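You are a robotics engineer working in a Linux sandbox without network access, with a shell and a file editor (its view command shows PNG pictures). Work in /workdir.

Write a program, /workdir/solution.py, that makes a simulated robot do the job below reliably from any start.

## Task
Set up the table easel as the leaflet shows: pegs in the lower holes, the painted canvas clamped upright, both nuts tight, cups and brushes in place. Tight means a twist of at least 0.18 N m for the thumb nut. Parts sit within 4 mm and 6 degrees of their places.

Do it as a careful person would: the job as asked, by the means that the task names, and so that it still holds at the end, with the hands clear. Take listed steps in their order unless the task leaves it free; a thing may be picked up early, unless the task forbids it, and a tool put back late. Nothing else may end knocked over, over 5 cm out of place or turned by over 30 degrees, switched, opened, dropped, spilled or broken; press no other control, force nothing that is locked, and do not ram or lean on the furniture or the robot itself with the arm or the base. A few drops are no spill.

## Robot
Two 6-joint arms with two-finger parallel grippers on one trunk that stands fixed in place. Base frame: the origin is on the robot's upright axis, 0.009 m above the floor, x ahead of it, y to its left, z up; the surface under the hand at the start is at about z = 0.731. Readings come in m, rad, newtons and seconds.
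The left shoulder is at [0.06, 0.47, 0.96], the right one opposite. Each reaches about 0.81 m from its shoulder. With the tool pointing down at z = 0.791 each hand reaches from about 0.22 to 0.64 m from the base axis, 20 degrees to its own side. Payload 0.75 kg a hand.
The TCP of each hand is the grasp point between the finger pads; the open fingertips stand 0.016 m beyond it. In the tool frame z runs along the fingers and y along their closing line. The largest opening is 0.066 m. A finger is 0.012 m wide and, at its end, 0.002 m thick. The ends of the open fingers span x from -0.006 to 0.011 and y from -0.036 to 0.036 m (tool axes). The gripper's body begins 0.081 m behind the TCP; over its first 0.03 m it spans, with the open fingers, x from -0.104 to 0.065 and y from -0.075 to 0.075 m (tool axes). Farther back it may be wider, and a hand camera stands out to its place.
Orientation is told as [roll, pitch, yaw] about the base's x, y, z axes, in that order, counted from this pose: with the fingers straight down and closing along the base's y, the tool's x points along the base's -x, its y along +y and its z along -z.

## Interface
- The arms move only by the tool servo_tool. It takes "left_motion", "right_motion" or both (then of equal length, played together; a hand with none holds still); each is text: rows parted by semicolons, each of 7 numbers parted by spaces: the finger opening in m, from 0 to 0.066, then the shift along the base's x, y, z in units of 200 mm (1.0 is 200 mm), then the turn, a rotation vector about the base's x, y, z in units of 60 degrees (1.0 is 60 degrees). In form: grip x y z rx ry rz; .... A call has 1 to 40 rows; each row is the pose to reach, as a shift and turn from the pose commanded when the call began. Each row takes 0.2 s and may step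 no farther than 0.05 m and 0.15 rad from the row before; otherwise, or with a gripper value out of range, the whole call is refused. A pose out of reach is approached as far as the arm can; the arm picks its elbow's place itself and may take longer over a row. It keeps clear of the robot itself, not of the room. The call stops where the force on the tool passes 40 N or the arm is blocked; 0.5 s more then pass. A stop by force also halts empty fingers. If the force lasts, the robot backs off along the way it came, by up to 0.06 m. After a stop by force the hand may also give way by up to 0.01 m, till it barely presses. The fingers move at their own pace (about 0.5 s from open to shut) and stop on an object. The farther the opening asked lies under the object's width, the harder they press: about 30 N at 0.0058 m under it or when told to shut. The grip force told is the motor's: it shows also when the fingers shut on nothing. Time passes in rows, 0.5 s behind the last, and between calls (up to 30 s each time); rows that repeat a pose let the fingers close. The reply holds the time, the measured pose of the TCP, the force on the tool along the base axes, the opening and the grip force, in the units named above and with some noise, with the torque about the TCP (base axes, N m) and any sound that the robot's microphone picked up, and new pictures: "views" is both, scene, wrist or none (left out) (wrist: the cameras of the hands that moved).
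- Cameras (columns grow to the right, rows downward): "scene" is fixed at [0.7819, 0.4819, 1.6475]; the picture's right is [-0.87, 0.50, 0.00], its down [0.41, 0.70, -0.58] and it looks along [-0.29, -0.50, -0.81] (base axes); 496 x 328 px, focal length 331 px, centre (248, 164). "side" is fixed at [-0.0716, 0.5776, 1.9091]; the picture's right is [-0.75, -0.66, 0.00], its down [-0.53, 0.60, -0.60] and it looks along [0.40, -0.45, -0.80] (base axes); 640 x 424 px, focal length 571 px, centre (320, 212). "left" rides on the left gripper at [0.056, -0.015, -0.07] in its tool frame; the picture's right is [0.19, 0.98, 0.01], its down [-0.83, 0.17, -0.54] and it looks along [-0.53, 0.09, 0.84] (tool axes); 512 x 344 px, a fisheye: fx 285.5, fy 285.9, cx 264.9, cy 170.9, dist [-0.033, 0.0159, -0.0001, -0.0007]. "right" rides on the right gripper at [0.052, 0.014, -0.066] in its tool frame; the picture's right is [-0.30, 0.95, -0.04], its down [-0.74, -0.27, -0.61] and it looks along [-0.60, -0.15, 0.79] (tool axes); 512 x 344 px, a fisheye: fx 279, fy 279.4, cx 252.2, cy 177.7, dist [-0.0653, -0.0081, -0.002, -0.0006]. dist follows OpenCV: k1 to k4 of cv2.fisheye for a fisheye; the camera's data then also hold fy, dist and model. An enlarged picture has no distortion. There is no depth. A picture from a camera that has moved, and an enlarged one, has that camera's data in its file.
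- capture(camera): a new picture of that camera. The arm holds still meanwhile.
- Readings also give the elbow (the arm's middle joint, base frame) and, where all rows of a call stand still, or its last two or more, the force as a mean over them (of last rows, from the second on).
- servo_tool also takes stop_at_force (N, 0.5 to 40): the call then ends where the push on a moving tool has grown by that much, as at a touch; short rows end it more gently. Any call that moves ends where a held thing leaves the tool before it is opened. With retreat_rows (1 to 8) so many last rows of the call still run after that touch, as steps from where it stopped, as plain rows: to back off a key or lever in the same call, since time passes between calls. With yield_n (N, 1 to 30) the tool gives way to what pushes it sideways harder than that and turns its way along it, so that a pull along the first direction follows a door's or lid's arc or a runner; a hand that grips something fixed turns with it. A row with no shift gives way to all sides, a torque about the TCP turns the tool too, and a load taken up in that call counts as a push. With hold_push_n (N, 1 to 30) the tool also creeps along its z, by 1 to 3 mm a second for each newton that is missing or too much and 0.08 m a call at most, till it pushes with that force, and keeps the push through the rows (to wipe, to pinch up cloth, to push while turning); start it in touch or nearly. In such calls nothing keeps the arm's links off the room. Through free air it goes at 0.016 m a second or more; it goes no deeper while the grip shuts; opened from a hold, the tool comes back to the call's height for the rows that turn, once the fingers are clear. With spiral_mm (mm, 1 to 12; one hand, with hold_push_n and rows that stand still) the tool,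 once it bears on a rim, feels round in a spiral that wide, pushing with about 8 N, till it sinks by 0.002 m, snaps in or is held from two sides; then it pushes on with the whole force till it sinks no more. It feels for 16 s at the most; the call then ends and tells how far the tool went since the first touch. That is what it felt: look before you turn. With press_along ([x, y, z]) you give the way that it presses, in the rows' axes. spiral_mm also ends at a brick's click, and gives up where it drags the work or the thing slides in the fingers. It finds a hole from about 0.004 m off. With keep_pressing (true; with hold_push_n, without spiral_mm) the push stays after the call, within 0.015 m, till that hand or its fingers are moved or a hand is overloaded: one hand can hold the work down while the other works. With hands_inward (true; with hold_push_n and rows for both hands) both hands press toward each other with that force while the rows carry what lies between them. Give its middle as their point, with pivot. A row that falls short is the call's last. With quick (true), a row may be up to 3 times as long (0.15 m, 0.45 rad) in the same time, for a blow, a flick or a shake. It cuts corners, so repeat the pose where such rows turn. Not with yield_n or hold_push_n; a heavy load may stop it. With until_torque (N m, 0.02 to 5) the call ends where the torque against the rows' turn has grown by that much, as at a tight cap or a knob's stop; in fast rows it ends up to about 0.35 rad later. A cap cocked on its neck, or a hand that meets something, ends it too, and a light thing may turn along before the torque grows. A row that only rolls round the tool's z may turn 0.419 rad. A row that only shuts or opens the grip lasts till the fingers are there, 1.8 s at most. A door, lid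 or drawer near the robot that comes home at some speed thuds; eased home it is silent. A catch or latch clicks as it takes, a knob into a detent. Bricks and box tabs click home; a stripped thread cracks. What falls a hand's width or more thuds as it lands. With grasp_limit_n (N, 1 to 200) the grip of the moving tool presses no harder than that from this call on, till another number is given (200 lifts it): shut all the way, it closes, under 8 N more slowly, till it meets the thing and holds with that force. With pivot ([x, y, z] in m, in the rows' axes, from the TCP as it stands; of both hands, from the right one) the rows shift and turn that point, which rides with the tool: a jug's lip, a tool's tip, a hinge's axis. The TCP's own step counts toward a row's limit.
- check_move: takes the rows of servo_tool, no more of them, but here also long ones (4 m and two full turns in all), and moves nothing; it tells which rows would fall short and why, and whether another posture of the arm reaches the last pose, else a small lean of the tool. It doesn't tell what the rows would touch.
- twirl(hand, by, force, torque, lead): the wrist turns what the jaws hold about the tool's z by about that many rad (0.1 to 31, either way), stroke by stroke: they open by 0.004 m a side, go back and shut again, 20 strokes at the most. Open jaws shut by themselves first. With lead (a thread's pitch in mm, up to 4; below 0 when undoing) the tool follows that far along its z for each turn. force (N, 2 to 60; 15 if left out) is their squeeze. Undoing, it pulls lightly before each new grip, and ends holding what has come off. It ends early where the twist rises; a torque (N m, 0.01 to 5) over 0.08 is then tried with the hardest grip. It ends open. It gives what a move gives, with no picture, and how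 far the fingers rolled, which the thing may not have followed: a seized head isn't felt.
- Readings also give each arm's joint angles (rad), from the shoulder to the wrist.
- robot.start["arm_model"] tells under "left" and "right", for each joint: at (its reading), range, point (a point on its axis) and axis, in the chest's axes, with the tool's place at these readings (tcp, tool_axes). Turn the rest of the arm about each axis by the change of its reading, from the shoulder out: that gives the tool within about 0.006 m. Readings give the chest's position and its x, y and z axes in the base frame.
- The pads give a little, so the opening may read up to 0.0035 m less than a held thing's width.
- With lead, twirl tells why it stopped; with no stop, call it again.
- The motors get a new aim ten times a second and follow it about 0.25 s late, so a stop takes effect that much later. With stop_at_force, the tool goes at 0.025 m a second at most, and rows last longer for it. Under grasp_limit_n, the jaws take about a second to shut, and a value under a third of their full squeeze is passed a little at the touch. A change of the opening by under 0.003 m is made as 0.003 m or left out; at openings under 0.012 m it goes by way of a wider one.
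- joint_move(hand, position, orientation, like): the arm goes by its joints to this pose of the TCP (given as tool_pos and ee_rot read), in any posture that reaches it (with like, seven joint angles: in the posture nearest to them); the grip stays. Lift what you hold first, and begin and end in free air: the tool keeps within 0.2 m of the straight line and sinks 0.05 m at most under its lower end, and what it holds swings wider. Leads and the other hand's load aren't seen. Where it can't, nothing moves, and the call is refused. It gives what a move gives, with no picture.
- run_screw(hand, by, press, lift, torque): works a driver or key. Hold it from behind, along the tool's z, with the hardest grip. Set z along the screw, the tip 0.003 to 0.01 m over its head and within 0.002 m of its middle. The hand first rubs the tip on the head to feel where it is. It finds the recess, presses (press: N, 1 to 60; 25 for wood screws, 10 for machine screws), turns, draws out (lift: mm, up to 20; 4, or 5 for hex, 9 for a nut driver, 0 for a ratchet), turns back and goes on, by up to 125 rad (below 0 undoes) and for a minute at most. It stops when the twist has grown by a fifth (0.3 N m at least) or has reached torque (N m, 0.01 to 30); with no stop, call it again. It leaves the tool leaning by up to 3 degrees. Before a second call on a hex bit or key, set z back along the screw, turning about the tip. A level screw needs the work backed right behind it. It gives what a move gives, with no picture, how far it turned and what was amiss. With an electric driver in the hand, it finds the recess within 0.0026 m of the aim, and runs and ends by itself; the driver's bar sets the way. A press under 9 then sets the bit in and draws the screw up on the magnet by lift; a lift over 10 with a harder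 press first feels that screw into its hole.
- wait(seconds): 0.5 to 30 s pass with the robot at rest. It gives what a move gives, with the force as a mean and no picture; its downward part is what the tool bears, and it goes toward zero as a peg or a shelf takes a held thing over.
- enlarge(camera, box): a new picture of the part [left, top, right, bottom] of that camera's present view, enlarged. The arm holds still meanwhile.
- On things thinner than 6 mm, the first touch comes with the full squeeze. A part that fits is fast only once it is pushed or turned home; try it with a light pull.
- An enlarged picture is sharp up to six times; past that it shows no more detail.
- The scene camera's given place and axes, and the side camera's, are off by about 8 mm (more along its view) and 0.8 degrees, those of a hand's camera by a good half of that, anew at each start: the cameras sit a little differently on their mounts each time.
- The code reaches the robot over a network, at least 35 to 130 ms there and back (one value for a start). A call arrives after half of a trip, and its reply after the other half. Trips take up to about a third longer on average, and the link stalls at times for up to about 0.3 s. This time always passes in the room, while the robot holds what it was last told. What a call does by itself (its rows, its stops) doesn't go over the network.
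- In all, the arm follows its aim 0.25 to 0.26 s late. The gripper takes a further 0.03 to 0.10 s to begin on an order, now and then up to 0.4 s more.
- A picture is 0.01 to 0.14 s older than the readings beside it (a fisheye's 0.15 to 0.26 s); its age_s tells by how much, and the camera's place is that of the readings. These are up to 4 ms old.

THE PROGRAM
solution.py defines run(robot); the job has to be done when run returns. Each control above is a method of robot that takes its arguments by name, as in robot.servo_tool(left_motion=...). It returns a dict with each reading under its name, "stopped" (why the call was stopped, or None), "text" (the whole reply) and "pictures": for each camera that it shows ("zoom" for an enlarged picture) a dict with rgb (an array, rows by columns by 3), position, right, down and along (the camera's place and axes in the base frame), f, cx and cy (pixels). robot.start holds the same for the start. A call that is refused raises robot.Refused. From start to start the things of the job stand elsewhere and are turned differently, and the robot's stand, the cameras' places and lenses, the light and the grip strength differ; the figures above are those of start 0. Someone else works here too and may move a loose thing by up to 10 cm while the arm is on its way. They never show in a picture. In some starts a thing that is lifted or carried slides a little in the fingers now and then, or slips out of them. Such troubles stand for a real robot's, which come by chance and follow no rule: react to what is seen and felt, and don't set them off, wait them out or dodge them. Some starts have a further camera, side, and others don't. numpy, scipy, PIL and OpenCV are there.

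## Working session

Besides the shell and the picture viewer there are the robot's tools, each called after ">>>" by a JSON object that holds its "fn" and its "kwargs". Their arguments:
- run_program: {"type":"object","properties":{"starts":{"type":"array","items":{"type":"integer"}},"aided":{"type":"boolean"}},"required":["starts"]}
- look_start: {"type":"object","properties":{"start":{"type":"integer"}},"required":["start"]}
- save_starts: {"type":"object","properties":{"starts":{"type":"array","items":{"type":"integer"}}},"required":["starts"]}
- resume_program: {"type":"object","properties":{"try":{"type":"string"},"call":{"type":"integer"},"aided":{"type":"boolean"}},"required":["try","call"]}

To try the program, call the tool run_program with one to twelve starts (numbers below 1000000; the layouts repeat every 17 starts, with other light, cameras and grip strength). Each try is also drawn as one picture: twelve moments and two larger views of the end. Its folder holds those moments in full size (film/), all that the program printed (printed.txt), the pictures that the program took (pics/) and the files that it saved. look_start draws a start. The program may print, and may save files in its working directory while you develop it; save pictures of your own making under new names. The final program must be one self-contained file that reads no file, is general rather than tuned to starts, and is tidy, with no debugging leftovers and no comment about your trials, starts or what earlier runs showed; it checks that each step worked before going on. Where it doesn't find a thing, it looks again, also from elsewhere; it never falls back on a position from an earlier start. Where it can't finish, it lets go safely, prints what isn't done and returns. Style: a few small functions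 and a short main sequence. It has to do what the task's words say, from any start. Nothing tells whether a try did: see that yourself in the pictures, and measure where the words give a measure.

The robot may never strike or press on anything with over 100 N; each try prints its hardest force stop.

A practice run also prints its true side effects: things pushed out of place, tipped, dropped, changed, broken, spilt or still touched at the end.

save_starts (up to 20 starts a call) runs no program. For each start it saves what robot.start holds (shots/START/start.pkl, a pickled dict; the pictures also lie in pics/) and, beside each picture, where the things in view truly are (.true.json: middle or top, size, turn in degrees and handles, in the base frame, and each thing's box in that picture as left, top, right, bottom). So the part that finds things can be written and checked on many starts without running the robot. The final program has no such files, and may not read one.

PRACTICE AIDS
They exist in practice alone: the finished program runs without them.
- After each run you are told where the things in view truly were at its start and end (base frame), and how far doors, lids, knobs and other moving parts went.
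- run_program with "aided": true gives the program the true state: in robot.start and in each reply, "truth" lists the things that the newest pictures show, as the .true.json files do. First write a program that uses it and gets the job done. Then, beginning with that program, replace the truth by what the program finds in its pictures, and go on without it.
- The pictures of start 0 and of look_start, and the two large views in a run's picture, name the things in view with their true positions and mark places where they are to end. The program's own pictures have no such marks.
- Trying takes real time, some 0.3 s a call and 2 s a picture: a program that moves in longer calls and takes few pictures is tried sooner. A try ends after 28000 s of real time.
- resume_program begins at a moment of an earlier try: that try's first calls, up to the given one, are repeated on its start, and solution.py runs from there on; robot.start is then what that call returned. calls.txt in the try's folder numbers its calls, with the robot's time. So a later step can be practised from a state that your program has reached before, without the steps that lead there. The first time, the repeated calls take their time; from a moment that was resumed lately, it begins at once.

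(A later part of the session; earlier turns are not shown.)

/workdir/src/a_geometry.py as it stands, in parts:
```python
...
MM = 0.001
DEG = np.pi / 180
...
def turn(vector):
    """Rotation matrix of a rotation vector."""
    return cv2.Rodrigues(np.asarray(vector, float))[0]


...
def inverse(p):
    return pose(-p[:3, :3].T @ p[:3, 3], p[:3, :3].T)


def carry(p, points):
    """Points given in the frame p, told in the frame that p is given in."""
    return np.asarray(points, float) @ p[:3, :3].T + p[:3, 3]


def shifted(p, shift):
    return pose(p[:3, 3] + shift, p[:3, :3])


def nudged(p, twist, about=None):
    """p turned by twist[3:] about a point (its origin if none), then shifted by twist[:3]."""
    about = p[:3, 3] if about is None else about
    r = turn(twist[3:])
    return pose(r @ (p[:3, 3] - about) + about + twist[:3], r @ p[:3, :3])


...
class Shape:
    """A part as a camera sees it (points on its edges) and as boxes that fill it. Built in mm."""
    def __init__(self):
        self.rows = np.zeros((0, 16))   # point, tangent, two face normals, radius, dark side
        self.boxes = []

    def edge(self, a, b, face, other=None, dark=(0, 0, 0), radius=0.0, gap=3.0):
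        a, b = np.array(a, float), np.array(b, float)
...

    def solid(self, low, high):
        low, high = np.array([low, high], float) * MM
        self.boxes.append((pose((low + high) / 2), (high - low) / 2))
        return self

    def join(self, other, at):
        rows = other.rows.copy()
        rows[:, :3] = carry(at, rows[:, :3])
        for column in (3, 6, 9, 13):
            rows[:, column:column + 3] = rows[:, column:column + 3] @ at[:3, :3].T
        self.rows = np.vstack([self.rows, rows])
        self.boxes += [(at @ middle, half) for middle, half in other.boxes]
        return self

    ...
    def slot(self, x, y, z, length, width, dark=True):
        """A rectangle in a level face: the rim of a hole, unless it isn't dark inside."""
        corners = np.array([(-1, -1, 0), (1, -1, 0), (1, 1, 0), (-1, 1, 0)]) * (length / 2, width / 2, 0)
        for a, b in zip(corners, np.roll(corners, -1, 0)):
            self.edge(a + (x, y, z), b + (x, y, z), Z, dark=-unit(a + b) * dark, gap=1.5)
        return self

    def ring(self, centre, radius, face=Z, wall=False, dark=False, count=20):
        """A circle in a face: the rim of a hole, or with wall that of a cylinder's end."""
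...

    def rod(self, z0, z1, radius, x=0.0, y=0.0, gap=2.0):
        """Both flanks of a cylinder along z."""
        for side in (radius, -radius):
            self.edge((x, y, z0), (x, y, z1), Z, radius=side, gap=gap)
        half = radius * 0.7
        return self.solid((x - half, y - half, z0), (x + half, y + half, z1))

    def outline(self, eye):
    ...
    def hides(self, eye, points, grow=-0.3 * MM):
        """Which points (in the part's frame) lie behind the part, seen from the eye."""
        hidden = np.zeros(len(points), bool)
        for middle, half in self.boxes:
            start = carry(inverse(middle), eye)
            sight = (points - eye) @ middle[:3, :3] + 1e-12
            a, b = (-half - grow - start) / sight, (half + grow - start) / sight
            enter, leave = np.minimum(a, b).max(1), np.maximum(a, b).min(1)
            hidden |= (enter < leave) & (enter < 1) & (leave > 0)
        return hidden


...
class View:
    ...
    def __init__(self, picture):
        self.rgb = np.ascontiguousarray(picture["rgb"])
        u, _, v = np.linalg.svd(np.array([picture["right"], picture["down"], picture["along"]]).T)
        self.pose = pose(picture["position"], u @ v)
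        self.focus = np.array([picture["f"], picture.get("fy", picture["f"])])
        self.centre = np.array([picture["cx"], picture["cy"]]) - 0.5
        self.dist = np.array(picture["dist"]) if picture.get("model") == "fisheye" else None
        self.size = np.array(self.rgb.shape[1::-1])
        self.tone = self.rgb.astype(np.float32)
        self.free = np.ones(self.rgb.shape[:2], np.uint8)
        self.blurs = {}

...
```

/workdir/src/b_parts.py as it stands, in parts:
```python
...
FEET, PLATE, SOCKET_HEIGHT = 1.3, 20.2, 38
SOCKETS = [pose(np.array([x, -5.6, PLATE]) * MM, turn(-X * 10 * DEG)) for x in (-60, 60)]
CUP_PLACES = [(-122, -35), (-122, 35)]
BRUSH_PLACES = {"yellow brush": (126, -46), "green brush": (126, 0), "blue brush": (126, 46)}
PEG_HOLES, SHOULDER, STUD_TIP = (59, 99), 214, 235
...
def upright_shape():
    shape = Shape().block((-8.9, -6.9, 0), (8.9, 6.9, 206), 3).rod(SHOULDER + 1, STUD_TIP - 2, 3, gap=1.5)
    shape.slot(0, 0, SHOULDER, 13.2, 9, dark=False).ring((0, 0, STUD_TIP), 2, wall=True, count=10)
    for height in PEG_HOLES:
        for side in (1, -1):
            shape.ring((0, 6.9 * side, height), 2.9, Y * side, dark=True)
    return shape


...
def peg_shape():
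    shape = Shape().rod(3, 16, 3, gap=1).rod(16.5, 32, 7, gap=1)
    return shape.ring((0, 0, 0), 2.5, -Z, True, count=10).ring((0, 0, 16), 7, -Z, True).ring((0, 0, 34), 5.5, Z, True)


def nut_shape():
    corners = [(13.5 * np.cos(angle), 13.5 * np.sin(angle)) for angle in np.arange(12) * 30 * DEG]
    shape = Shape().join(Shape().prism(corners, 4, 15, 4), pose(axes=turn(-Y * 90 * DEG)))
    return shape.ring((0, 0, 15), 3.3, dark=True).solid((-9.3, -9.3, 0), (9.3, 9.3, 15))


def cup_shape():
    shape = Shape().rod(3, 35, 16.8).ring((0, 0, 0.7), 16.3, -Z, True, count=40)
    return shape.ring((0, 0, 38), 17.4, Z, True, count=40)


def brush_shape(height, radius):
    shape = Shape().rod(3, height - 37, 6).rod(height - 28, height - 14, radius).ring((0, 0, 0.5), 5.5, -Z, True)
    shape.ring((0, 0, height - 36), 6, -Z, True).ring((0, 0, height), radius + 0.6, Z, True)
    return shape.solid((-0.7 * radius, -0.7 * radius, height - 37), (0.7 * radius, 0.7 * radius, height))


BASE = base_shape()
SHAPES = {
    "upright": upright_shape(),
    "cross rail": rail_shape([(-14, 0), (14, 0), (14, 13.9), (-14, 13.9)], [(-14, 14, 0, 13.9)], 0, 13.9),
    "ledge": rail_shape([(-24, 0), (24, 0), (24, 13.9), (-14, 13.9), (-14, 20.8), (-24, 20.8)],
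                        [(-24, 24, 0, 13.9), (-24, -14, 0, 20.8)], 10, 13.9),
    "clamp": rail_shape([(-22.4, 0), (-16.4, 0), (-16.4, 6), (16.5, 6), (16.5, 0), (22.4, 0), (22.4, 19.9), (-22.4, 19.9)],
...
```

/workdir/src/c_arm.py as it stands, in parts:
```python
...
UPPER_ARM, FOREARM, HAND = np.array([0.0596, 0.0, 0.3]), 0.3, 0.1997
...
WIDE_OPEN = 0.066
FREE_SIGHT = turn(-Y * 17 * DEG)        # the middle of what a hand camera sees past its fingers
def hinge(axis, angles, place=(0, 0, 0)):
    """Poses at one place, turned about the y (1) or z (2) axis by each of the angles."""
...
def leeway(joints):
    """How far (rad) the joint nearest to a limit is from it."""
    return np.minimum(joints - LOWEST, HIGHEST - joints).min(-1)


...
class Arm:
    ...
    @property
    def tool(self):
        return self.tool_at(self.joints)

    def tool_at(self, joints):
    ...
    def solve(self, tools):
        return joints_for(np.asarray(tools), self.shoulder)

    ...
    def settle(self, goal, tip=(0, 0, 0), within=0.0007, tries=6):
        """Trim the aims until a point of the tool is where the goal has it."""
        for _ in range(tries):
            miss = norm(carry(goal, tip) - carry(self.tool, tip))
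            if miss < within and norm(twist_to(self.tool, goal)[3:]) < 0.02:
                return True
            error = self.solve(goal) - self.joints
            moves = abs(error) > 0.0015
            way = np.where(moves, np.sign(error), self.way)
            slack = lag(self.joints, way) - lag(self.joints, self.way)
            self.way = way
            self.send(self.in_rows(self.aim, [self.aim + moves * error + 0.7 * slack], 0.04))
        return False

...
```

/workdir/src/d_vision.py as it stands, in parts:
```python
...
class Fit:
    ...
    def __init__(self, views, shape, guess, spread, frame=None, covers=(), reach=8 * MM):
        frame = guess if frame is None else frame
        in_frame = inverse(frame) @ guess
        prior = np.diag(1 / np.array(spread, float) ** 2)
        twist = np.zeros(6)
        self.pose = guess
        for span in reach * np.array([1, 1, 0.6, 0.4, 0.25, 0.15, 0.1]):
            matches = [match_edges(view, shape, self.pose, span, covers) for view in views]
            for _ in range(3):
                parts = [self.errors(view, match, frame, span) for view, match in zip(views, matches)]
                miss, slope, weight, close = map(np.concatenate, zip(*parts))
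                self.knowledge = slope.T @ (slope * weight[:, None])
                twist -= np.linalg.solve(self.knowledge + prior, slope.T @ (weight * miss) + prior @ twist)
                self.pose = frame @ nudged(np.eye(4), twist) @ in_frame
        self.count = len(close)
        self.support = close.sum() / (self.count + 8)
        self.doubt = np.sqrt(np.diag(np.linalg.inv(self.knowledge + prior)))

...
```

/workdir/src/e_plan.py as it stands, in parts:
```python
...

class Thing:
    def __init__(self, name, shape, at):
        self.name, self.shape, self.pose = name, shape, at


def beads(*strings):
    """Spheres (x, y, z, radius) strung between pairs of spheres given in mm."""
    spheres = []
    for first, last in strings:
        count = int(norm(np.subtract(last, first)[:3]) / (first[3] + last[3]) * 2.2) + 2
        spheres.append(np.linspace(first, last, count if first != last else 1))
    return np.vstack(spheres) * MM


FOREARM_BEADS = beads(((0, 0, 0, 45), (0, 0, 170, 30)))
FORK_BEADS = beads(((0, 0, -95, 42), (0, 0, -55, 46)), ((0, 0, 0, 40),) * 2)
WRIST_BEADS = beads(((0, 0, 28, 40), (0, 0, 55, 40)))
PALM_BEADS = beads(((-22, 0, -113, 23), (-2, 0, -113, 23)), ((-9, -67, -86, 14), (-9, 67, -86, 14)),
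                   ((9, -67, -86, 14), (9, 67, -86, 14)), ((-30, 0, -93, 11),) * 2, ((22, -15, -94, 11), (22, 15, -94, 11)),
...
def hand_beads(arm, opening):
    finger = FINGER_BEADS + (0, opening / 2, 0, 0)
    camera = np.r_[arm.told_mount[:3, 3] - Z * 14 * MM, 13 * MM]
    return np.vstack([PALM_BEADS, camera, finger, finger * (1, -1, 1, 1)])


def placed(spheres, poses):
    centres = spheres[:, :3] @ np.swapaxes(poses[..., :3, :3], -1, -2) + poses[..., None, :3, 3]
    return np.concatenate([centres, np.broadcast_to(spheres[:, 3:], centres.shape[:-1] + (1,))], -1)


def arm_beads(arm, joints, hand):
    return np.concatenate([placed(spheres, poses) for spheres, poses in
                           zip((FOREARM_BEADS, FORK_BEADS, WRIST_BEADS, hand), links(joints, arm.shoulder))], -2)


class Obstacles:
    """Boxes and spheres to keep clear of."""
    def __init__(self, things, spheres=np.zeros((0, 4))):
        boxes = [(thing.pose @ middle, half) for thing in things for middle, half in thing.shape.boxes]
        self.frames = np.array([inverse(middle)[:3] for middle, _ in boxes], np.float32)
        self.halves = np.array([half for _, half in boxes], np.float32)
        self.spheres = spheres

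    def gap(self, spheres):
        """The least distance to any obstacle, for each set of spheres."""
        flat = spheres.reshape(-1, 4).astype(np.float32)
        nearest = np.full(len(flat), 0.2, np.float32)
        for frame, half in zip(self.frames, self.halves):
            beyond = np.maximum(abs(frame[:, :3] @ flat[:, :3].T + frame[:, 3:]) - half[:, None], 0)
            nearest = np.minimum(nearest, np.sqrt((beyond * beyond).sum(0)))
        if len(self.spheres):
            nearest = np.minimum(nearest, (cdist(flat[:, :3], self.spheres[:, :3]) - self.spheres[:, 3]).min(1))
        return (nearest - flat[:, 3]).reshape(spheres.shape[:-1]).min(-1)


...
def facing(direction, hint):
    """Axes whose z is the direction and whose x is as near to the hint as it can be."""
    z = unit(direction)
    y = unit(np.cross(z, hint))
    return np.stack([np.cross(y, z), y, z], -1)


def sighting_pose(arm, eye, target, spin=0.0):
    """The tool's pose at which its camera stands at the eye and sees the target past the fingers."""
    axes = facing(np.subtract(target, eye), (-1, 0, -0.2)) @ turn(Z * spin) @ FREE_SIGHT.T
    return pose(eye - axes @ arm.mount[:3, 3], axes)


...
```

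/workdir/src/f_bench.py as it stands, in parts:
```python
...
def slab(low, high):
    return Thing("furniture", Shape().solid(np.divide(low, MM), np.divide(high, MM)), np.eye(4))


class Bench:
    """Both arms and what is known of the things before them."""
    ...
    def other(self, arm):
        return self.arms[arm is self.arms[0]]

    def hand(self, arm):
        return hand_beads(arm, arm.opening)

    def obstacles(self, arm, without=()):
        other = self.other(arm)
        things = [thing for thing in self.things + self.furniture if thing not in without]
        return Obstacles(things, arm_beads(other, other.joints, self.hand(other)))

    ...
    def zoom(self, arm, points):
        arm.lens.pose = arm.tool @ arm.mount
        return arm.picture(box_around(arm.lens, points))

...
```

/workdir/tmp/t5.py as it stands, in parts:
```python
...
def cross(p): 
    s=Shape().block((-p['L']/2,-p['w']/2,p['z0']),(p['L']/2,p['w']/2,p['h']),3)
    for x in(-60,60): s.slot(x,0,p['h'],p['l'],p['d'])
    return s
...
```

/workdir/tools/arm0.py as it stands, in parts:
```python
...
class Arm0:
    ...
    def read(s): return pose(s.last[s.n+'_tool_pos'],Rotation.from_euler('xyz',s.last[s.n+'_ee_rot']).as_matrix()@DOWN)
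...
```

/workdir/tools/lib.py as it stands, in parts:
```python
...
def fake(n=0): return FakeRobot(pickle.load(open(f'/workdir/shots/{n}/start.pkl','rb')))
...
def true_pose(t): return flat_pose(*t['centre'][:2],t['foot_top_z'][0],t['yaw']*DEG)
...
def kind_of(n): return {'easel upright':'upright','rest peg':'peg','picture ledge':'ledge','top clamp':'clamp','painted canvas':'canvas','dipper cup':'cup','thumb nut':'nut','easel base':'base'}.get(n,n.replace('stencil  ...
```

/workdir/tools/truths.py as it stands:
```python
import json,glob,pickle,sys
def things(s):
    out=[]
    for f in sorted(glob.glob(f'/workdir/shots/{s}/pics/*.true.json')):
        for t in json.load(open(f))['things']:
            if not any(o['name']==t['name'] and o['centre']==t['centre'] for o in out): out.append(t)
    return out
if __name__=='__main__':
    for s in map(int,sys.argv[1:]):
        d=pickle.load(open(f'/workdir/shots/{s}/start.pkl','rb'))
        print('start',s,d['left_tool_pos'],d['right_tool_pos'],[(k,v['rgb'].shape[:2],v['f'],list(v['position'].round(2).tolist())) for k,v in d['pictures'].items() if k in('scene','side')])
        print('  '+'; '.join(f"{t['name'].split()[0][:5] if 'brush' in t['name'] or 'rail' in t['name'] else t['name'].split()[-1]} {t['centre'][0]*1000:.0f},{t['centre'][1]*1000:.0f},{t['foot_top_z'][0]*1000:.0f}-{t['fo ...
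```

```bash
cd /workdir && python - <<'E'
import re
p='src/a_geometry.py'; s=open(p).read()
s=s.replace('''        self.boxes = []

    def edge''','''        self.boxes = []                 # middle, half sizes, half sizes of what is surely filled

    def edge''')
s=s.replace('''    def solid(self, low, high):
        low, high = np.array([low, high], float) * MM
        self.boxes.append((pose((low + high) / 2), (high - low) / 2))''','''    def solid(self, low, high, filled=1):
        low, high = np.array([low, high], float) * MM
        self.boxes.append((pose((low + high) / 2), (high - low) / 2, (high - low) / 2 * filled))''')
s=s.replace("self.boxes += [(at @ middle, half) for middle, half in other.boxes]","self.boxes += [(at @ middle, half, core) for middle, half, core in other.boxes]")
s=s.replace('''    def rod(self, z0, z1, radius, x=0.0, y=0.0, gap=2.0):
        """Both flanks of a cylinder along z."""
        for side in (radius, -radius):
            self.edge((x, y, z0), (x, y, z1), Z, radius=side, gap=gap)
        half = radius * 0.7
        return self.solid((x - half, y - half, z0), (x + half, y + half, z1))
''','''    def rod(self, z0, z1, radius, gap=2.0):
        """A cylinder along z, with both its flanks."""
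        for side in (radius, -radius):
            self.edge((0, 0, z0 + 1.5), (0, 0, z1 - 1.5), Z, radius=side, gap=gap)
        return self.solid((-radius, -radius, z0), (radius, radius, z1), (0.7, 0.7, 1))
''')
s=s.replace("        for middle, half in self.boxes:\n            start","        for middle, _, half in self.boxes:\n            start")
open(p,'w').write(s)
p='src/b_parts.py'; s=open(p).read()
s=s.replace(".rod(SHOULDER + 1, STUD_TIP - 2, 3, gap=1.5)",".rod(SHOULDER, STUD_TIP, 3, gap=1.5)")
s=s.replace("    shape.slot(0, 0, SHOULDER, 13.2, 9, dark=False).ring(","    shape.solid((-6.6, -4.5, 206), (6.6, 4.5, SHOULDER))\n    shape.slot(0, 0, SHOULDER, 13.2, 9, dark=False).ring(")
s=s.replace("Shape().rod(3, 16, 3, gap=1).rod(16.5, 32, 7, gap=1)","Shape().rod(0, 16, 3, gap=1).rod(16, 34, 7, gap=1)")
s=s.replace(".solid((-9.3, -9.3, 0), (9.3, 9.3, 15))",".solid((-13.3, -13.3, 0), (13.3, 13.3, 15), (0.7, 0.7, 1))")
s=s.replace("Shape().rod(3, 35, 16.8)","Shape().rod(0, 38, 16.8)")
s=s.replace('''    shape = Shape().rod(3, height - 37, 6).rod(height - 28, height - 14, radius).ring((0, 0, 0.5), 5.5, -Z, True)
    shape.ring((0, 0, height - 36), 6, -Z, True).ring((0, 0, height), radius + 0.6, Z, True)
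    return shape.solid((-0.7 * radius, -0.7 * radius, height - 37), (0.7 * radius, 0.7 * radius, height))''','''    shape = Shape().rod(0, height - 36, 6).rod(height - 29, height - 13, radius).ring((0, 0, 0.5), 5.5, -Z, True)
    shape.ring((0, 0, height - 36), 6, -Z, True).ring((0, 0, height), radius + 0.6, Z, True)
    return shape.solid((-radius, -radius, height - 36), (radius, radius, height), (0.7, 0.7, 1))''')
open(p,'w').write(s)
p='src/e_plan.py'; s=open(p).read()
s=s.replace('''class Thing:
    def __init__(self, name, shape, at):
        self.name, self.shape, self.pose = name, shape, at
''','''class Thing:
    """Something in the room. It goes along with its holder: a hand, or the part it is fitted to."""

    def __init__(self, name, shape, at):
        self.name, self.shape, self.holder, self.local = name, shape, None, at

    @property
    def pose(self):
        return self.holder.pose @ self.local if self.holder else self.local

    @pose.setter
    def pose(self, at):
        self.local = inverse(self.holder.pose) @ at if self.holder else at

    def pass_to(self, holder):
        at, self.holder = self.pose, holder
        self.pose = at
''')
s=s.replace("for thing in things for middle, half in thing.shape.boxes]","for thing in things for middle, half, _ in thing.shape.boxes]")
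s=s.replace('''def placed(spheres, poses):''','''def shape_beads(shape):
    """Spheres that fill a shape."""
    spheres = []
    for middle, half, _ in shape.boxes:
        radius = max(half.min(), 4 * MM)
        spans = [np.linspace(-1, 1, int(np.ceil(h / radius))) * max(h - radius, 0) for h in half]
        centres = carry(middle, np.stack(np.meshgrid(*spans), -1).reshape(-1, 3))
        spheres.append(np.c_[centres, np.full(len(centres), 1.3 * radius)])
    return np.vstack(spheres)


def placed(spheres, poses):''')
s=s.replace('''    axes = facing(np.subtract(target, eye), (-1, 0, -0.2)) @ turn(Z * spin) @ FREE_SIGHT.T
    return pose(eye - axes @ arm.mount[:3, 3], axes)''','''    tool = hinge(2, spin)
    tool[..., :3, :3] = facing(np.subtract(target, eye), (-1, 0, -0.2)) @ tool[..., :3, :3] @ FREE_SIGHT.T
    tool[..., :3, 3] = eye - tool[..., :3, :3] @ arm.mount[:3, 3]
    return tool''')
s=s.replace('''        nearest = np.full(len(flat), 0.2, np.float32)
        for frame, half in zip(self.frames, self.halves):
            beyond = np.maximum(abs(frame[:, :3] @ flat[:, :3].T + frame[:, 3:]) - half[:, None], 0)
            nearest = np.minimum(nearest, np.sqrt((beyond * beyond).sum(0)))
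''','''        centres, squares = flat[:, :3].T.copy(), np.ones(len(flat), np.float32)
        for frame, half in zip(self.frames, self.halves):
            beyond = np.maximum(abs(frame[:, :3] @ centres + frame[:, 3:]) - half[:, None], 0)
            squares = np.minimum(squares, (beyond * beyond).sum(0))
        nearest = np.sqrt(squares)
''')
open(p,'w').write(s)
p='src/c_arm.py'; s=open(p).read()
s=s.replace("    def tool(self):","    def pose(self):").replace("self.tool\n","self.pose\n").replace("self.tool,","self.pose,")
open(p,'w').write(s)
p='src/f_bench.py'; s=open(p).read()
s=s.replace("arm.tool @","arm.pose @")
open(p,'w').write(s)
E
grep -n "\.tool\b" src/*.py
cat > src/ee_grips.py <<'E'


# ---------------------------------------------------------------- choosing grips

PAD = np.array([1.5, 0, 13]) * MM       # where the fingers bear on a thing, in the tool's frame
STAND_OFF = pose(-Z * 0.04)
ROOM = 0.016                            # how much wider than a thing the fingers open for it


class Grip:
    """A way to hold a part: the tool's pose in the part's frame, the width held and how awkward it is."""

    def __init__(self, tool, width, cost):
        self.tool, self.width, self.cost = tool, width, cost
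        self.opening = min(width + ROOM, WIDE_OPEN)


def pinches(point, across, width, cost=0.0, deep=0.0, slant_cost=0.0, step=12):
    """Grips from all round on one spot of a part (mm). Slant is the tool's angle to the part's z."""
    grips = []
    for slant in np.arange(-180, 180, step) * DEG:
        along = turn(across * slant) @ (-Z if across[2] == 0 else X)
        for side in (across, -across):
            axes = np.stack([np.cross(side, along), side, along], 1)
            tool = pose(np.array(point) * MM - axes @ (PAD - Z * deep * MM), axes)
            grips.append(Grip(tool, width * MM, cost + slant_cost * abs(slant)))
    return grips


def rail_grips(end, width, height):
    return [grip for x, cost in ((-end, 0.3), (-30, 0.1), (0, 0), (30, 0.1), (end, 0.3))
            for grip in pinches((x, 0, height), Y, width, cost)]


def brush_grips(height):
    return [grip for z in (35, height - 46, height - 21) for grip in pinches((0, 0, z), Y, 12, z / 150, 4)]


GRIPS = {
    "upright": [grip for z in (70, 115, 160) for across, width in ((X, 17.8), (Y, 13.8))
                for grip in pinches((0, 0, z), across, width, z / 150)],
    "cross rail": rail_grips(78, 28, 9),
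    "ledge": rail_grips(78, 48, 9),
    "clamp": rail_grips(78, 44.8, 11),
    "head rail": rail_grips(70, 21.8, 8.7),
    "peg": [grip for z in (26, 29) for grip in pinches((0, 0, z), Y, 14, z / 30, 2, 0.6)],
    "canvas": [grip for x, z in ((-60, 85), (-25, 85), (25, 85), (60, 85), (-60, 50), (60, 50), (-60, 15), (0, 15), (60, 15))
               for grip in pinches((x, 0, z), Y, 12, abs(x) / 300, step=20)],
    "nut": pinches((0, 0, 10), Y, 26.2, slant_cost=0.3, step=6),
    "cup": pinches((0, 0, 27), Y, 33.6, deep=3, slant_cost=0.3),
    "yellow brush": brush_grips(101),
    "green brush": brush_grips(111),
    "blue brush": brush_grips(121),
}
LOOKS_ALIKE = {"upright": 2, "cross rail": 2, "head rail": 2, "ledge": 1, "clamp": 1, "canvas": 1}


def spins(name):
    """The turns about a part's z that leave it as it was."""
    count = LOOKS_ALIKE.get(name, 24)
    return hinge(2, np.arange(count) * 2 * np.pi / count)


def padded(hand):
    """The hand with some room round it, the more the farther from the fingertips."""
    return hand + np.outer(np.clip(0.06 * (PAD[2] - hand[:, 2]), 0, 0.005), (0, 0, 0, 1))


def usable_grips(arm, name):
    part = Obstacles([Thing(name, SHAPES[name], np.eye(4))])
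    return [grip for grip in GRIPS[name] if part.gap(placed(padded(hand_beads(arm, grip.opening)), grip.tool)) > 2 * MM]


def strain(arm, tools, obstacles, opening):
    """How awkward each series of tool poses (last axis) is: infinite if out of reach or too near to something."""
    joints = arm.solve(tools)
    spare = leeway(joints).min(-1)
    fine = (spare > 0.03) & (abs(np.diff(joints, axis=-2)).max((-1, -2)) < 1.2)
    gap = obstacles.gap(arm_beads(arm, joints[fine], padded(hand_beads(arm, opening)))).min(-1, initial=1)
    costs = np.full(spare.shape, np.inf)
    costs[fine] = np.where(gap > 1 * MM, 0.1 / (spare[fine] + 0.05) + 1 * MM / (abs(gap) + 1 * MM), np.inf)
    return costs


def best_poses(arm, grips, choices, extra, leave, obstacles):
    """For each grip the least cost of holding the part at one of its choices of pose, and that pose.

    leave holds the shifts by which the part comes or goes."""
    at = choices @ np.array([grip.tool for grip in grips])[:, None]
    series = np.stack([at @ STAND_OFF, at] + [pose(shift) @ at for shift in leave], 2)
    costs = strain(arm, series, obstacles, max(grip.opening for grip in grips)) + extra
    best = costs.argmin(1)
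    return costs.min(1), np.broadcast_to(choices, at.shape)[np.arange(len(grips)), best]


def pick_costs(arm, grips, name, at, obstacles):
    """A part that lies far off may be taken askew: it squares itself as the fingers shut."""
    skews = np.array([0, -13, 13] if name in LOOKS_ALIKE else [0]) * DEG
    choices = np.array([[at @ spin @ grip.tool @ nudged(np.eye(4), np.r_[0, 0, 0, X * skew], PAD) @ inverse(grip.tool)
                         for spin in spins(name) for skew in skews] for grip in grips])
    return best_poses(arm, grips, choices, np.tile(8 * abs(skews), len(spins(name))), [Z * 0.04], obstacles)


def place_costs(arm, grips, name, seat, depth, obstacles):
    leave = [seat[:3, 2] * part * (depth + 0.012) for part in (0.5, 1)]
    return best_poses(arm, grips, (seat @ spins(name))[None], 0, leave, obstacles)


def meetings(arms, grips, name, place, obstacles):
    """For each left and right grip the least cost of holding the part with both, and its pose for that."""
    poses = np.tile(np.eye(4), (400, 1, 1))
    poses[:, :3, :3] = Rotation.random(len(poses), 0).as_matrix()
    poses[:, :3, 3] = place - poses[:, :3, :3] @ shape_beads(SHAPES[name])[:, :3].mean(0)
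    costs, hands = [], []
    for arm, own in zip(arms, grips):
        tools = np.array([grip.tool for grip in own])
        joints = arm.solve(poses @ tools[:, None])
        spare = np.minimum(leeway(joints), 1.9 - abs(joints[..., 3]))
        raised = (poses @ tools[:, None])[..., 2, 2] > 0.3
        costs.append(np.where((spare > 0.2) & ~raised, 0.1 / abs(spare), np.inf).astype(np.float32))
        hands.append([placed(np.vstack([padded(hand_beads(arm, grip.opening)), WRIST_BEADS - (0, 0, HAND, 0)]), grip.tool)
                      for grip in own])
    total, where = np.full((len(grips[0]), len(grips[1])), np.inf), {}
    for i, left in enumerate(hands[0]):
        both = costs[0][i] + costs[1]
        near = np.flatnonzero(np.isfinite(both.min(1)))
        gaps = Obstacles([], left).gap(np.array(hands[1])[near])
        for j, gap in zip(near, gaps):
            if gap > 0.012:
                total[i, j], where[i, j] = both[j].min() + 0.01 / gap, poses[both[j].argmin()]
    return total, where
E
cat > tmp/p1.py <<'E'
exec(open('/workdir/tools/lib.py').read())
from truths import things
def world(n):
    b=Bench(fake(n)); tr=things(n); b.things=[]
    for t in tr:
        k=kind_of(t['name']); T=true_pose(t)
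        if t['tilt']: T[2,3]=tr[0]['foot_top_z'][0]
        if k=='base': b.floor=T[2,3]; b.base=Thing(k,BASE,shifted(T,Z*FEET*MM)); b.things.append(b.base)
        else: b.things.append(Thing(k,SHAPES[k],T))
    b.furniture.append(slab((0.2,-1,0),(1,1,b.floor)))
    return b
def seats(b):
    up=[b.base.pose@s for s in SOCKETS]; mid=b.base.pose@shifted(SOCKETS[0],X*.06); P=lambda x,y,z,R=None:pose(np.array([x,y,z])*MM,R)
    return [('upright',u,.038) for u in up]+[('cross rail',mid@P(0,0,38),.197)]+[('peg',u@P(0,9,59,turn(X*90*DEG)),.016) for u in up]+[('ledge',mid@P(0,-10,66),.169),('canvas',mid@P(0,-15,80),.02),('clamp',mid@P(0,-6.5,174),.061),('head rail',mid@P(0,0,214),.021)]+[('nut',u@P(0,0,226),.009) for u in up]+[('cup',b.base.pose@P(*c,12),.01) for c in CUP_PLACES]+[(k,b.base.pose@P(*c,4),.016) for k,c in BRUSH_PLACES.items()]
if __name__=='__main__':
  for n in map(int,sys.argv[1:]):
    b=world(n); out=[]; t0=time.time()
    for name,seat,depth in seats(b):
        G=[usable_grips(a,name) for a in b.arms]; own=[np.array([g.cost for g in gs]) for gs in G]; best=[]
        cands=[t for t in b.things if t.name==name and t.holder is None]
        for th in cands:
            ob=Obstacles([t for t in b.things+b.furniture if t is not th])
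            pk=[pick_costs(a,g,name,th.pose,ob)[0]+o for a,g,o in zip(b.arms,G,own)]; pl=[place_costs(a,g,name,seat,depth,ob)[0] for a,g in zip(b.arms,G)]
            D=lambda k,i:'LR'[k]+'%d'%round(np.arccos(-G[k][i].tool[2,2])/DEG)
            for k in (0,1): i=(pk[k]+pl[k]).argmin(); best.append(((pk[k]+pl[k])[i],D(k,i),th))
            if min(x[0] for x in best)>4 and name not in('peg','nut'):
                M,_=meetings(b.arms,G,name,np.array([.3,0,b.floor+.36]),ob)
                for k in (0,1):
                    m=M if k==0 else M.T
                    c1=(pk[k][:,None]+m).min(0)+own[1-k]+2; i=(c1+pl[1-k]).argmin(); best.append(((c1+pl[1-k])[i],'>'+D(1-k,i),th))
                    c2=(c1[:,None]+m.T).min(0)+own[k]+2; i=(c2+pl[k]).argmin(); best.append(((c2+pl[k])[i],'>>'+D(k,i),th))
        c,d,th=min(best,key=lambda x:x[0])
        out.append(f"{name[:4]} {d} {c:.1f}" if c<99 else f"{name[:4]} NONE(pk {[int(np.isfinite(p).sum()) for p in pk]} pl {[sorted({D(k,i) for i in np.flatnonzero(np.isfinite(pl[k]))}) for k in (0,1)]})")
        if name=='nut': th=Thing('nut',th.shape,th.pose); b.things.append(th)
        th.pose=seat; th.pass_to(b.base)
    print(n,'|'.join(out),round(time.time()-t0),flush=True)
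E
(python tmp/p1.py 0 1 2 3 4 5 6 7 > tmp/o1.txt 2>&1 &  python tmp/p1.py 8 9 10 11 12 13 14 15 16 > tmp/o2.txt 2>&1; wait; cat tmp/o1.txt tmp/o2.txt)
```

```text
0 upri R48 1.2|upri >R72 6.5|cros L36 1.1|peg R24 2.0|peg R24 1.9|ledg >R60 3.4|canv NONE(pk [0, 56] pl [[], []])|clam L36 1.5|head NONE(pk [0, 0] pl [['L36', 'L48', 'L60', 'L72', 'L84', 'L96'], ['R48', 'R60', 'R72', 'R84', 'R96']])|nut R48 1.1|nut R36 0.9|cup R60 1.3|cup NONE(pk [0, 20] pl [['L12', 'L24', 'L36', 'L48', 'L60'], []])|yell R24 0.7|gree R48 0.9|blue R48 1.0 18
1 upri R48 1.0|upri R72 3.7|cros R36 1.3|peg R24 1.9|peg R24 2.0|ledg >R60 3.3|canv R20 0.9|clam >R84 3.7|head >R48 3.8|nut R42 0.9|nut R18 0.7|cup R36 1.3|cup NONE(pk [0, 18] pl [['L24', 'L36', 'L48', 'L60', 'L72'], []])|yell R48 0.7|gree R36 0.8|blue R48 0.7 17
2 upri L60 0.9|upri L48 1.3|cros NONE(pk [0, 0] pl [['L36', 'L48', 'L60', 'L72', 'L84'], ['R36', 'R48', 'R60', 'R72']])|peg L24 2.0|peg NONE(pk [0, 8] pl [['L12', 'L24', 'L36', 'L48', 'L60'], ['R12', 'R24', 'R36', 'R48']])|ledg >R60 3.4|canv >L20 3.9|clam L24 0.6|head L24 0.7|nut R54 1.3|nut R36 1.0|cup NONE(pk [0, 20] pl [['L12', 'L24', 'L36', 'L48', 'L60', 'L72'], []])|cup NONE(pk [0, 20] pl [['L12', 'L24', 'L36', 'L48', 'L60', 'L72'], []])|yell R12 0.8|gree R36 0.8|blue R48 0.9 15
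3 upri L48 1.0|upri R48 1.2|cros L36 1.1|peg L24 1.9|peg R12 1.8|ledg >R48 3.4|canv R20 1.0|clam >R84 3.3|head L48 1.5|nut NONE(pk [0, 22] pl [['L102', 'L108', 'L114', 'L120', 'L24', 'L30', 'L36', 'L42', 'L48', 'L54', 'L60', 'L66', 'L72', 'L78', 'L84', 'L90', 'L96'], ['R36', 'R42', 'R48', 'R54', 'R60', 'R66']])|nut R18 0.9|cup R60 1.5|cup NONE(pk [0, 20] pl [['L12', 'L24', 'L36', 'L48', 'L60', 'L72'], []])|yell R24 0.7|gree R36 0.9|blue R48 0.7 13
4 upri L60 1.0|upri L60 1.6|cros L36 1.1|peg L24 1.9|peg R12 1.9|ledg L36 1.0|canv >L20 5.6|clam L24 0.6|head L24 1.0|nut NONE(pk [0, 10] pl [['L102', 'L108', 'L114', 'L12', 'L120', 'L18', 'L24', 'L30', 'L36', 'L42', 'L48', 'L54', 'L6', 'L60', 'L66', 'L72', 'L78', 'L84', 'L90', 'L96'], ['R54', 'R60', 'R66']])|nut NONE(pk [0, 10] pl [['L30', 'L36', 'L42', 'L48', 'L54', 'L60', 'L66'], ['R102', 'R108', 'R114', 'R120', 'R36', 'R42', 'R48', 'R54', 'R60', 'R66', 'R72', 'R78', 'R84', 'R90', 'R96']])|cup NONE(pk [0, 18] pl [['L12', 'L24', 'L36', 'L48', 'L60', 'L72'], []])|cup NONE(pk [0, 18] pl [['L12', 'L24', 'L36', 'L48', 'L60', 'L72'], []])|yell R12 0.7|gree R48 0.9|blue R48 0.9 11
5 upri R48 1.0|upri R60 1.5|cros L36 1.1|peg R12 2.3|peg NONE(pk [0, 8] pl [['L24', 'L36', 'L48'], ['R24', 'R36', 'R48', 'R60']])|ledg >R60 3.3|canv R20 0.5|clam L36 1.5|head NONE(pk [0, 0] pl [['L24', 'L36', 'L48', 'L60', 'L72', 'L84', 'L96'], ['R0', 'R12', 'R24', 'R36', 'R48', 'R60', 'R72', 'R84', 'R96']])|nut R30 0.8|nut R18 0.7|cup R36 1.4|cup NONE(pk [0, 20] pl [['L12', 'L24', 'L36', 'L48', 'L60', 'L72'], []])|yell R36 0.7|gree R36 0.7|blue R48 0.7 13
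6 upri R60 1.5|upri L48 1.2|cros L36 1.1|peg NONE(pk [0, 38] pl [[], []])|peg NONE(pk [0, 38] pl [[], []])|ledg L36 1.1|canv R20 0.7|clam L24 2.3|head L24 1.8|nut R12 0.7|nut R24 0.8|cup R0 0.6|cup R12 0.6|yell >L72 4.8|gree >L60 4.4|blue R60 1.0 8
7 upri L48 0.9|upri R48 1.2|cros L36 1.1|peg R36 2.0|peg NONE(pk [0, 8] pl [['L12', 'L24', 'L36', 'L48'], ['R24', 'R36', 'R48']])|ledg >R72 3.3|canv R20 0.8|clam L24 0.9|head L36 0.8|nut R36 0.9|nut R24 0.7|cup L12 0.9|cup NONE(pk [0, 20] pl [['L12', 'L24', 'L36', 'L48', 'L60', 'L72'], []])|yell R24 0.7|gree R24 1.1|blue R48 0.8 11
8 upri R60 1.0|upri R60 1.5|cros L36 1.6|peg R12 1.9|peg NONE(pk [0, 0] pl [[], ['R12', 'R24', 'R36', 'R48']])|ledg >R48 3.6|canv R20 0.6|clam L48 1.5|head L48 1.3|nut R24 0.8|nut R18 0.7|cup R12 0.6|cup L24 1.0|yell R48 0.7|gree R24 0.9|blue R48 0.8 9
9 upri L60 0.9|upri R60 1.7|cros L36 1.1|peg L24 2.0|peg R12 1.9|ledg >R60 3.3|canv >L20 4.0|clam L24 0.6|head L36 0.8|nut R48 1.3|nut R24 1.1|cup L24 1.0|cup NONE(pk [0, 20] pl [['L12', 'L24', 'L36', 'L48', 'L60', 'L72'], []])|yell R36 0.7|gree R48 0.8|blue R48 0.9 12
10 upri L48 1.0|upri R48 1.1|cros L36 1.1|peg R24 2.0|peg R24 2.0|ledg >R60 3.3|canv NONE(pk [0, 49] pl [[], []])|clam L36 0.7|head L36 0.9|nut R42 1.0|nut R24 0.8|cup R60 1.8|cup NONE(pk [0, 18] pl [['L12', 'L24', 'L36', 'L48', 'L60', 'L72'], []])|yell R24 0.7|gree R36 0.8|blue R48 0.8 12
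11 upri R60 1.0|upri R60 1.3|cros L36 1.1|peg R24 1.9|peg R24 1.8|ledg >>L72 6.8|canv R20 0.6|clam L24 1.1|head L48 0.9|nut R30 0.8|nut R24 0.7|cup R36 1.3|cup NONE(pk [0, 18] pl [['L12', 'L24', 'L36', 'L48', 'L60', 'L72'], []])|yell R24 0.7|gree R48 0.7|blue R36 0.7 11
12 upri R48 1.0|upri L60 1.6|cros >R60 3.4|peg NONE(pk [0, 40] pl [[], []])|peg NONE(pk [0, 40] pl [['L48'], []])|ledg >R72 3.3|canv R20 0.7|clam L24 0.7|head L24 1.1|nut R12 0.6|nut R18 0.6|cup R0 0.7|cup R12 0.8|yell R60 2.0|gree R60 1.4|blue R24 0.8 13
13 upri L60 0.9|upri L60 1.5|cros L36 1.0|peg L24 1.9|peg R24 1.9|ledg >R60 3.4|canv >L20 4.0|clam L36 0.7|head L36 0.9|nut NONE(pk [0, 4] pl [['L102', 'L108', 'L114', 'L12', 'L120', 'L18', 'L24', 'L30', 'L36', 'L42', 'L48', 'L54', 'L60', 'L66', 'L72', 'L78', 'L84', 'L90', 'L96'], ['R54', 'R60', 'R66']])|nut NONE(pk [0, 4] pl [['L30', 'L36', 'L42', 'L48', 'L54', 'L60', 'L66', 'L72'], ['R102', 'R108', 'R114', 'R30', 'R36', 'R42', 'R48', 'R54', 'R60', 'R66', 'R72', 'R78', 'R84', 'R90', 'R96']])|cup NONE(pk [0, 18] pl [['L12', 'L24', 'L36', 'L48', 'L60', 'L72'], []])|cup NONE(pk [0, 18] pl [['L12', 'L24', 'L36', 'L48', 'L60', 'L72'], []])|yell R36 0.8|gree R48 0.9|blue R48 0.8 14
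14 upri R48 0.9|upri L60 1.5|cros L36 1.3|peg R60 3.1|peg NONE(pk [0, 40] pl [[], []])|ledg >R48 3.4|canv R20 0.5|clam L36 0.7|head L36 0.9|nut R6 0.5|nut R6 0.6|cup R0 0.5|cup R12 0.6|yell R60 1.5|gree R48 1.1|blue R24 0.8 10
15 upri L48 1.1|upri R60 1.3|cros >R48 3.5|peg R12 1.8|peg R12 1.8|ledg >R60 3.3|canv NONE(pk [0, 45] pl [[], []])|clam >R84 3.3|head L48 1.1|nut R42 1.0|nut R30 0.8|cup R48 1.0|cup NONE(pk [0, 2] pl [['L12', 'L24', 'L36', 'L48', 'L60', 'L72'], []])|yell R12 0.9|gree R24 0.9|blue R48 0.9 16
16 upri R48 1.0|upri R72 1.8|cros >R48 3.5|peg R24 1.9|peg NONE(pk [0, 0] pl [['L36', 'L48'], ['R12', 'R24', 'R36', 'R48']])|ledg >R60 3.3|canv R20 1.0|clam >R84 3.4|head NONE(pk [0, 0] pl [['L24', 'L36', 'L48', 'L60', 'L72', 'L84', 'L96'], ['R24', 'R36', 'R48', 'R60', 'R72', 'R84', 'R96']])|nut L24 1.1|nut R24 0.8|cup R48 1.1|cup NONE(pk [0, 18] pl [['L12', 'L24', 'L36', 'L48', 'L60', 'L72'], []])|yell R12 0.7|gree R48 0.7|blue R48 0.8 16
```

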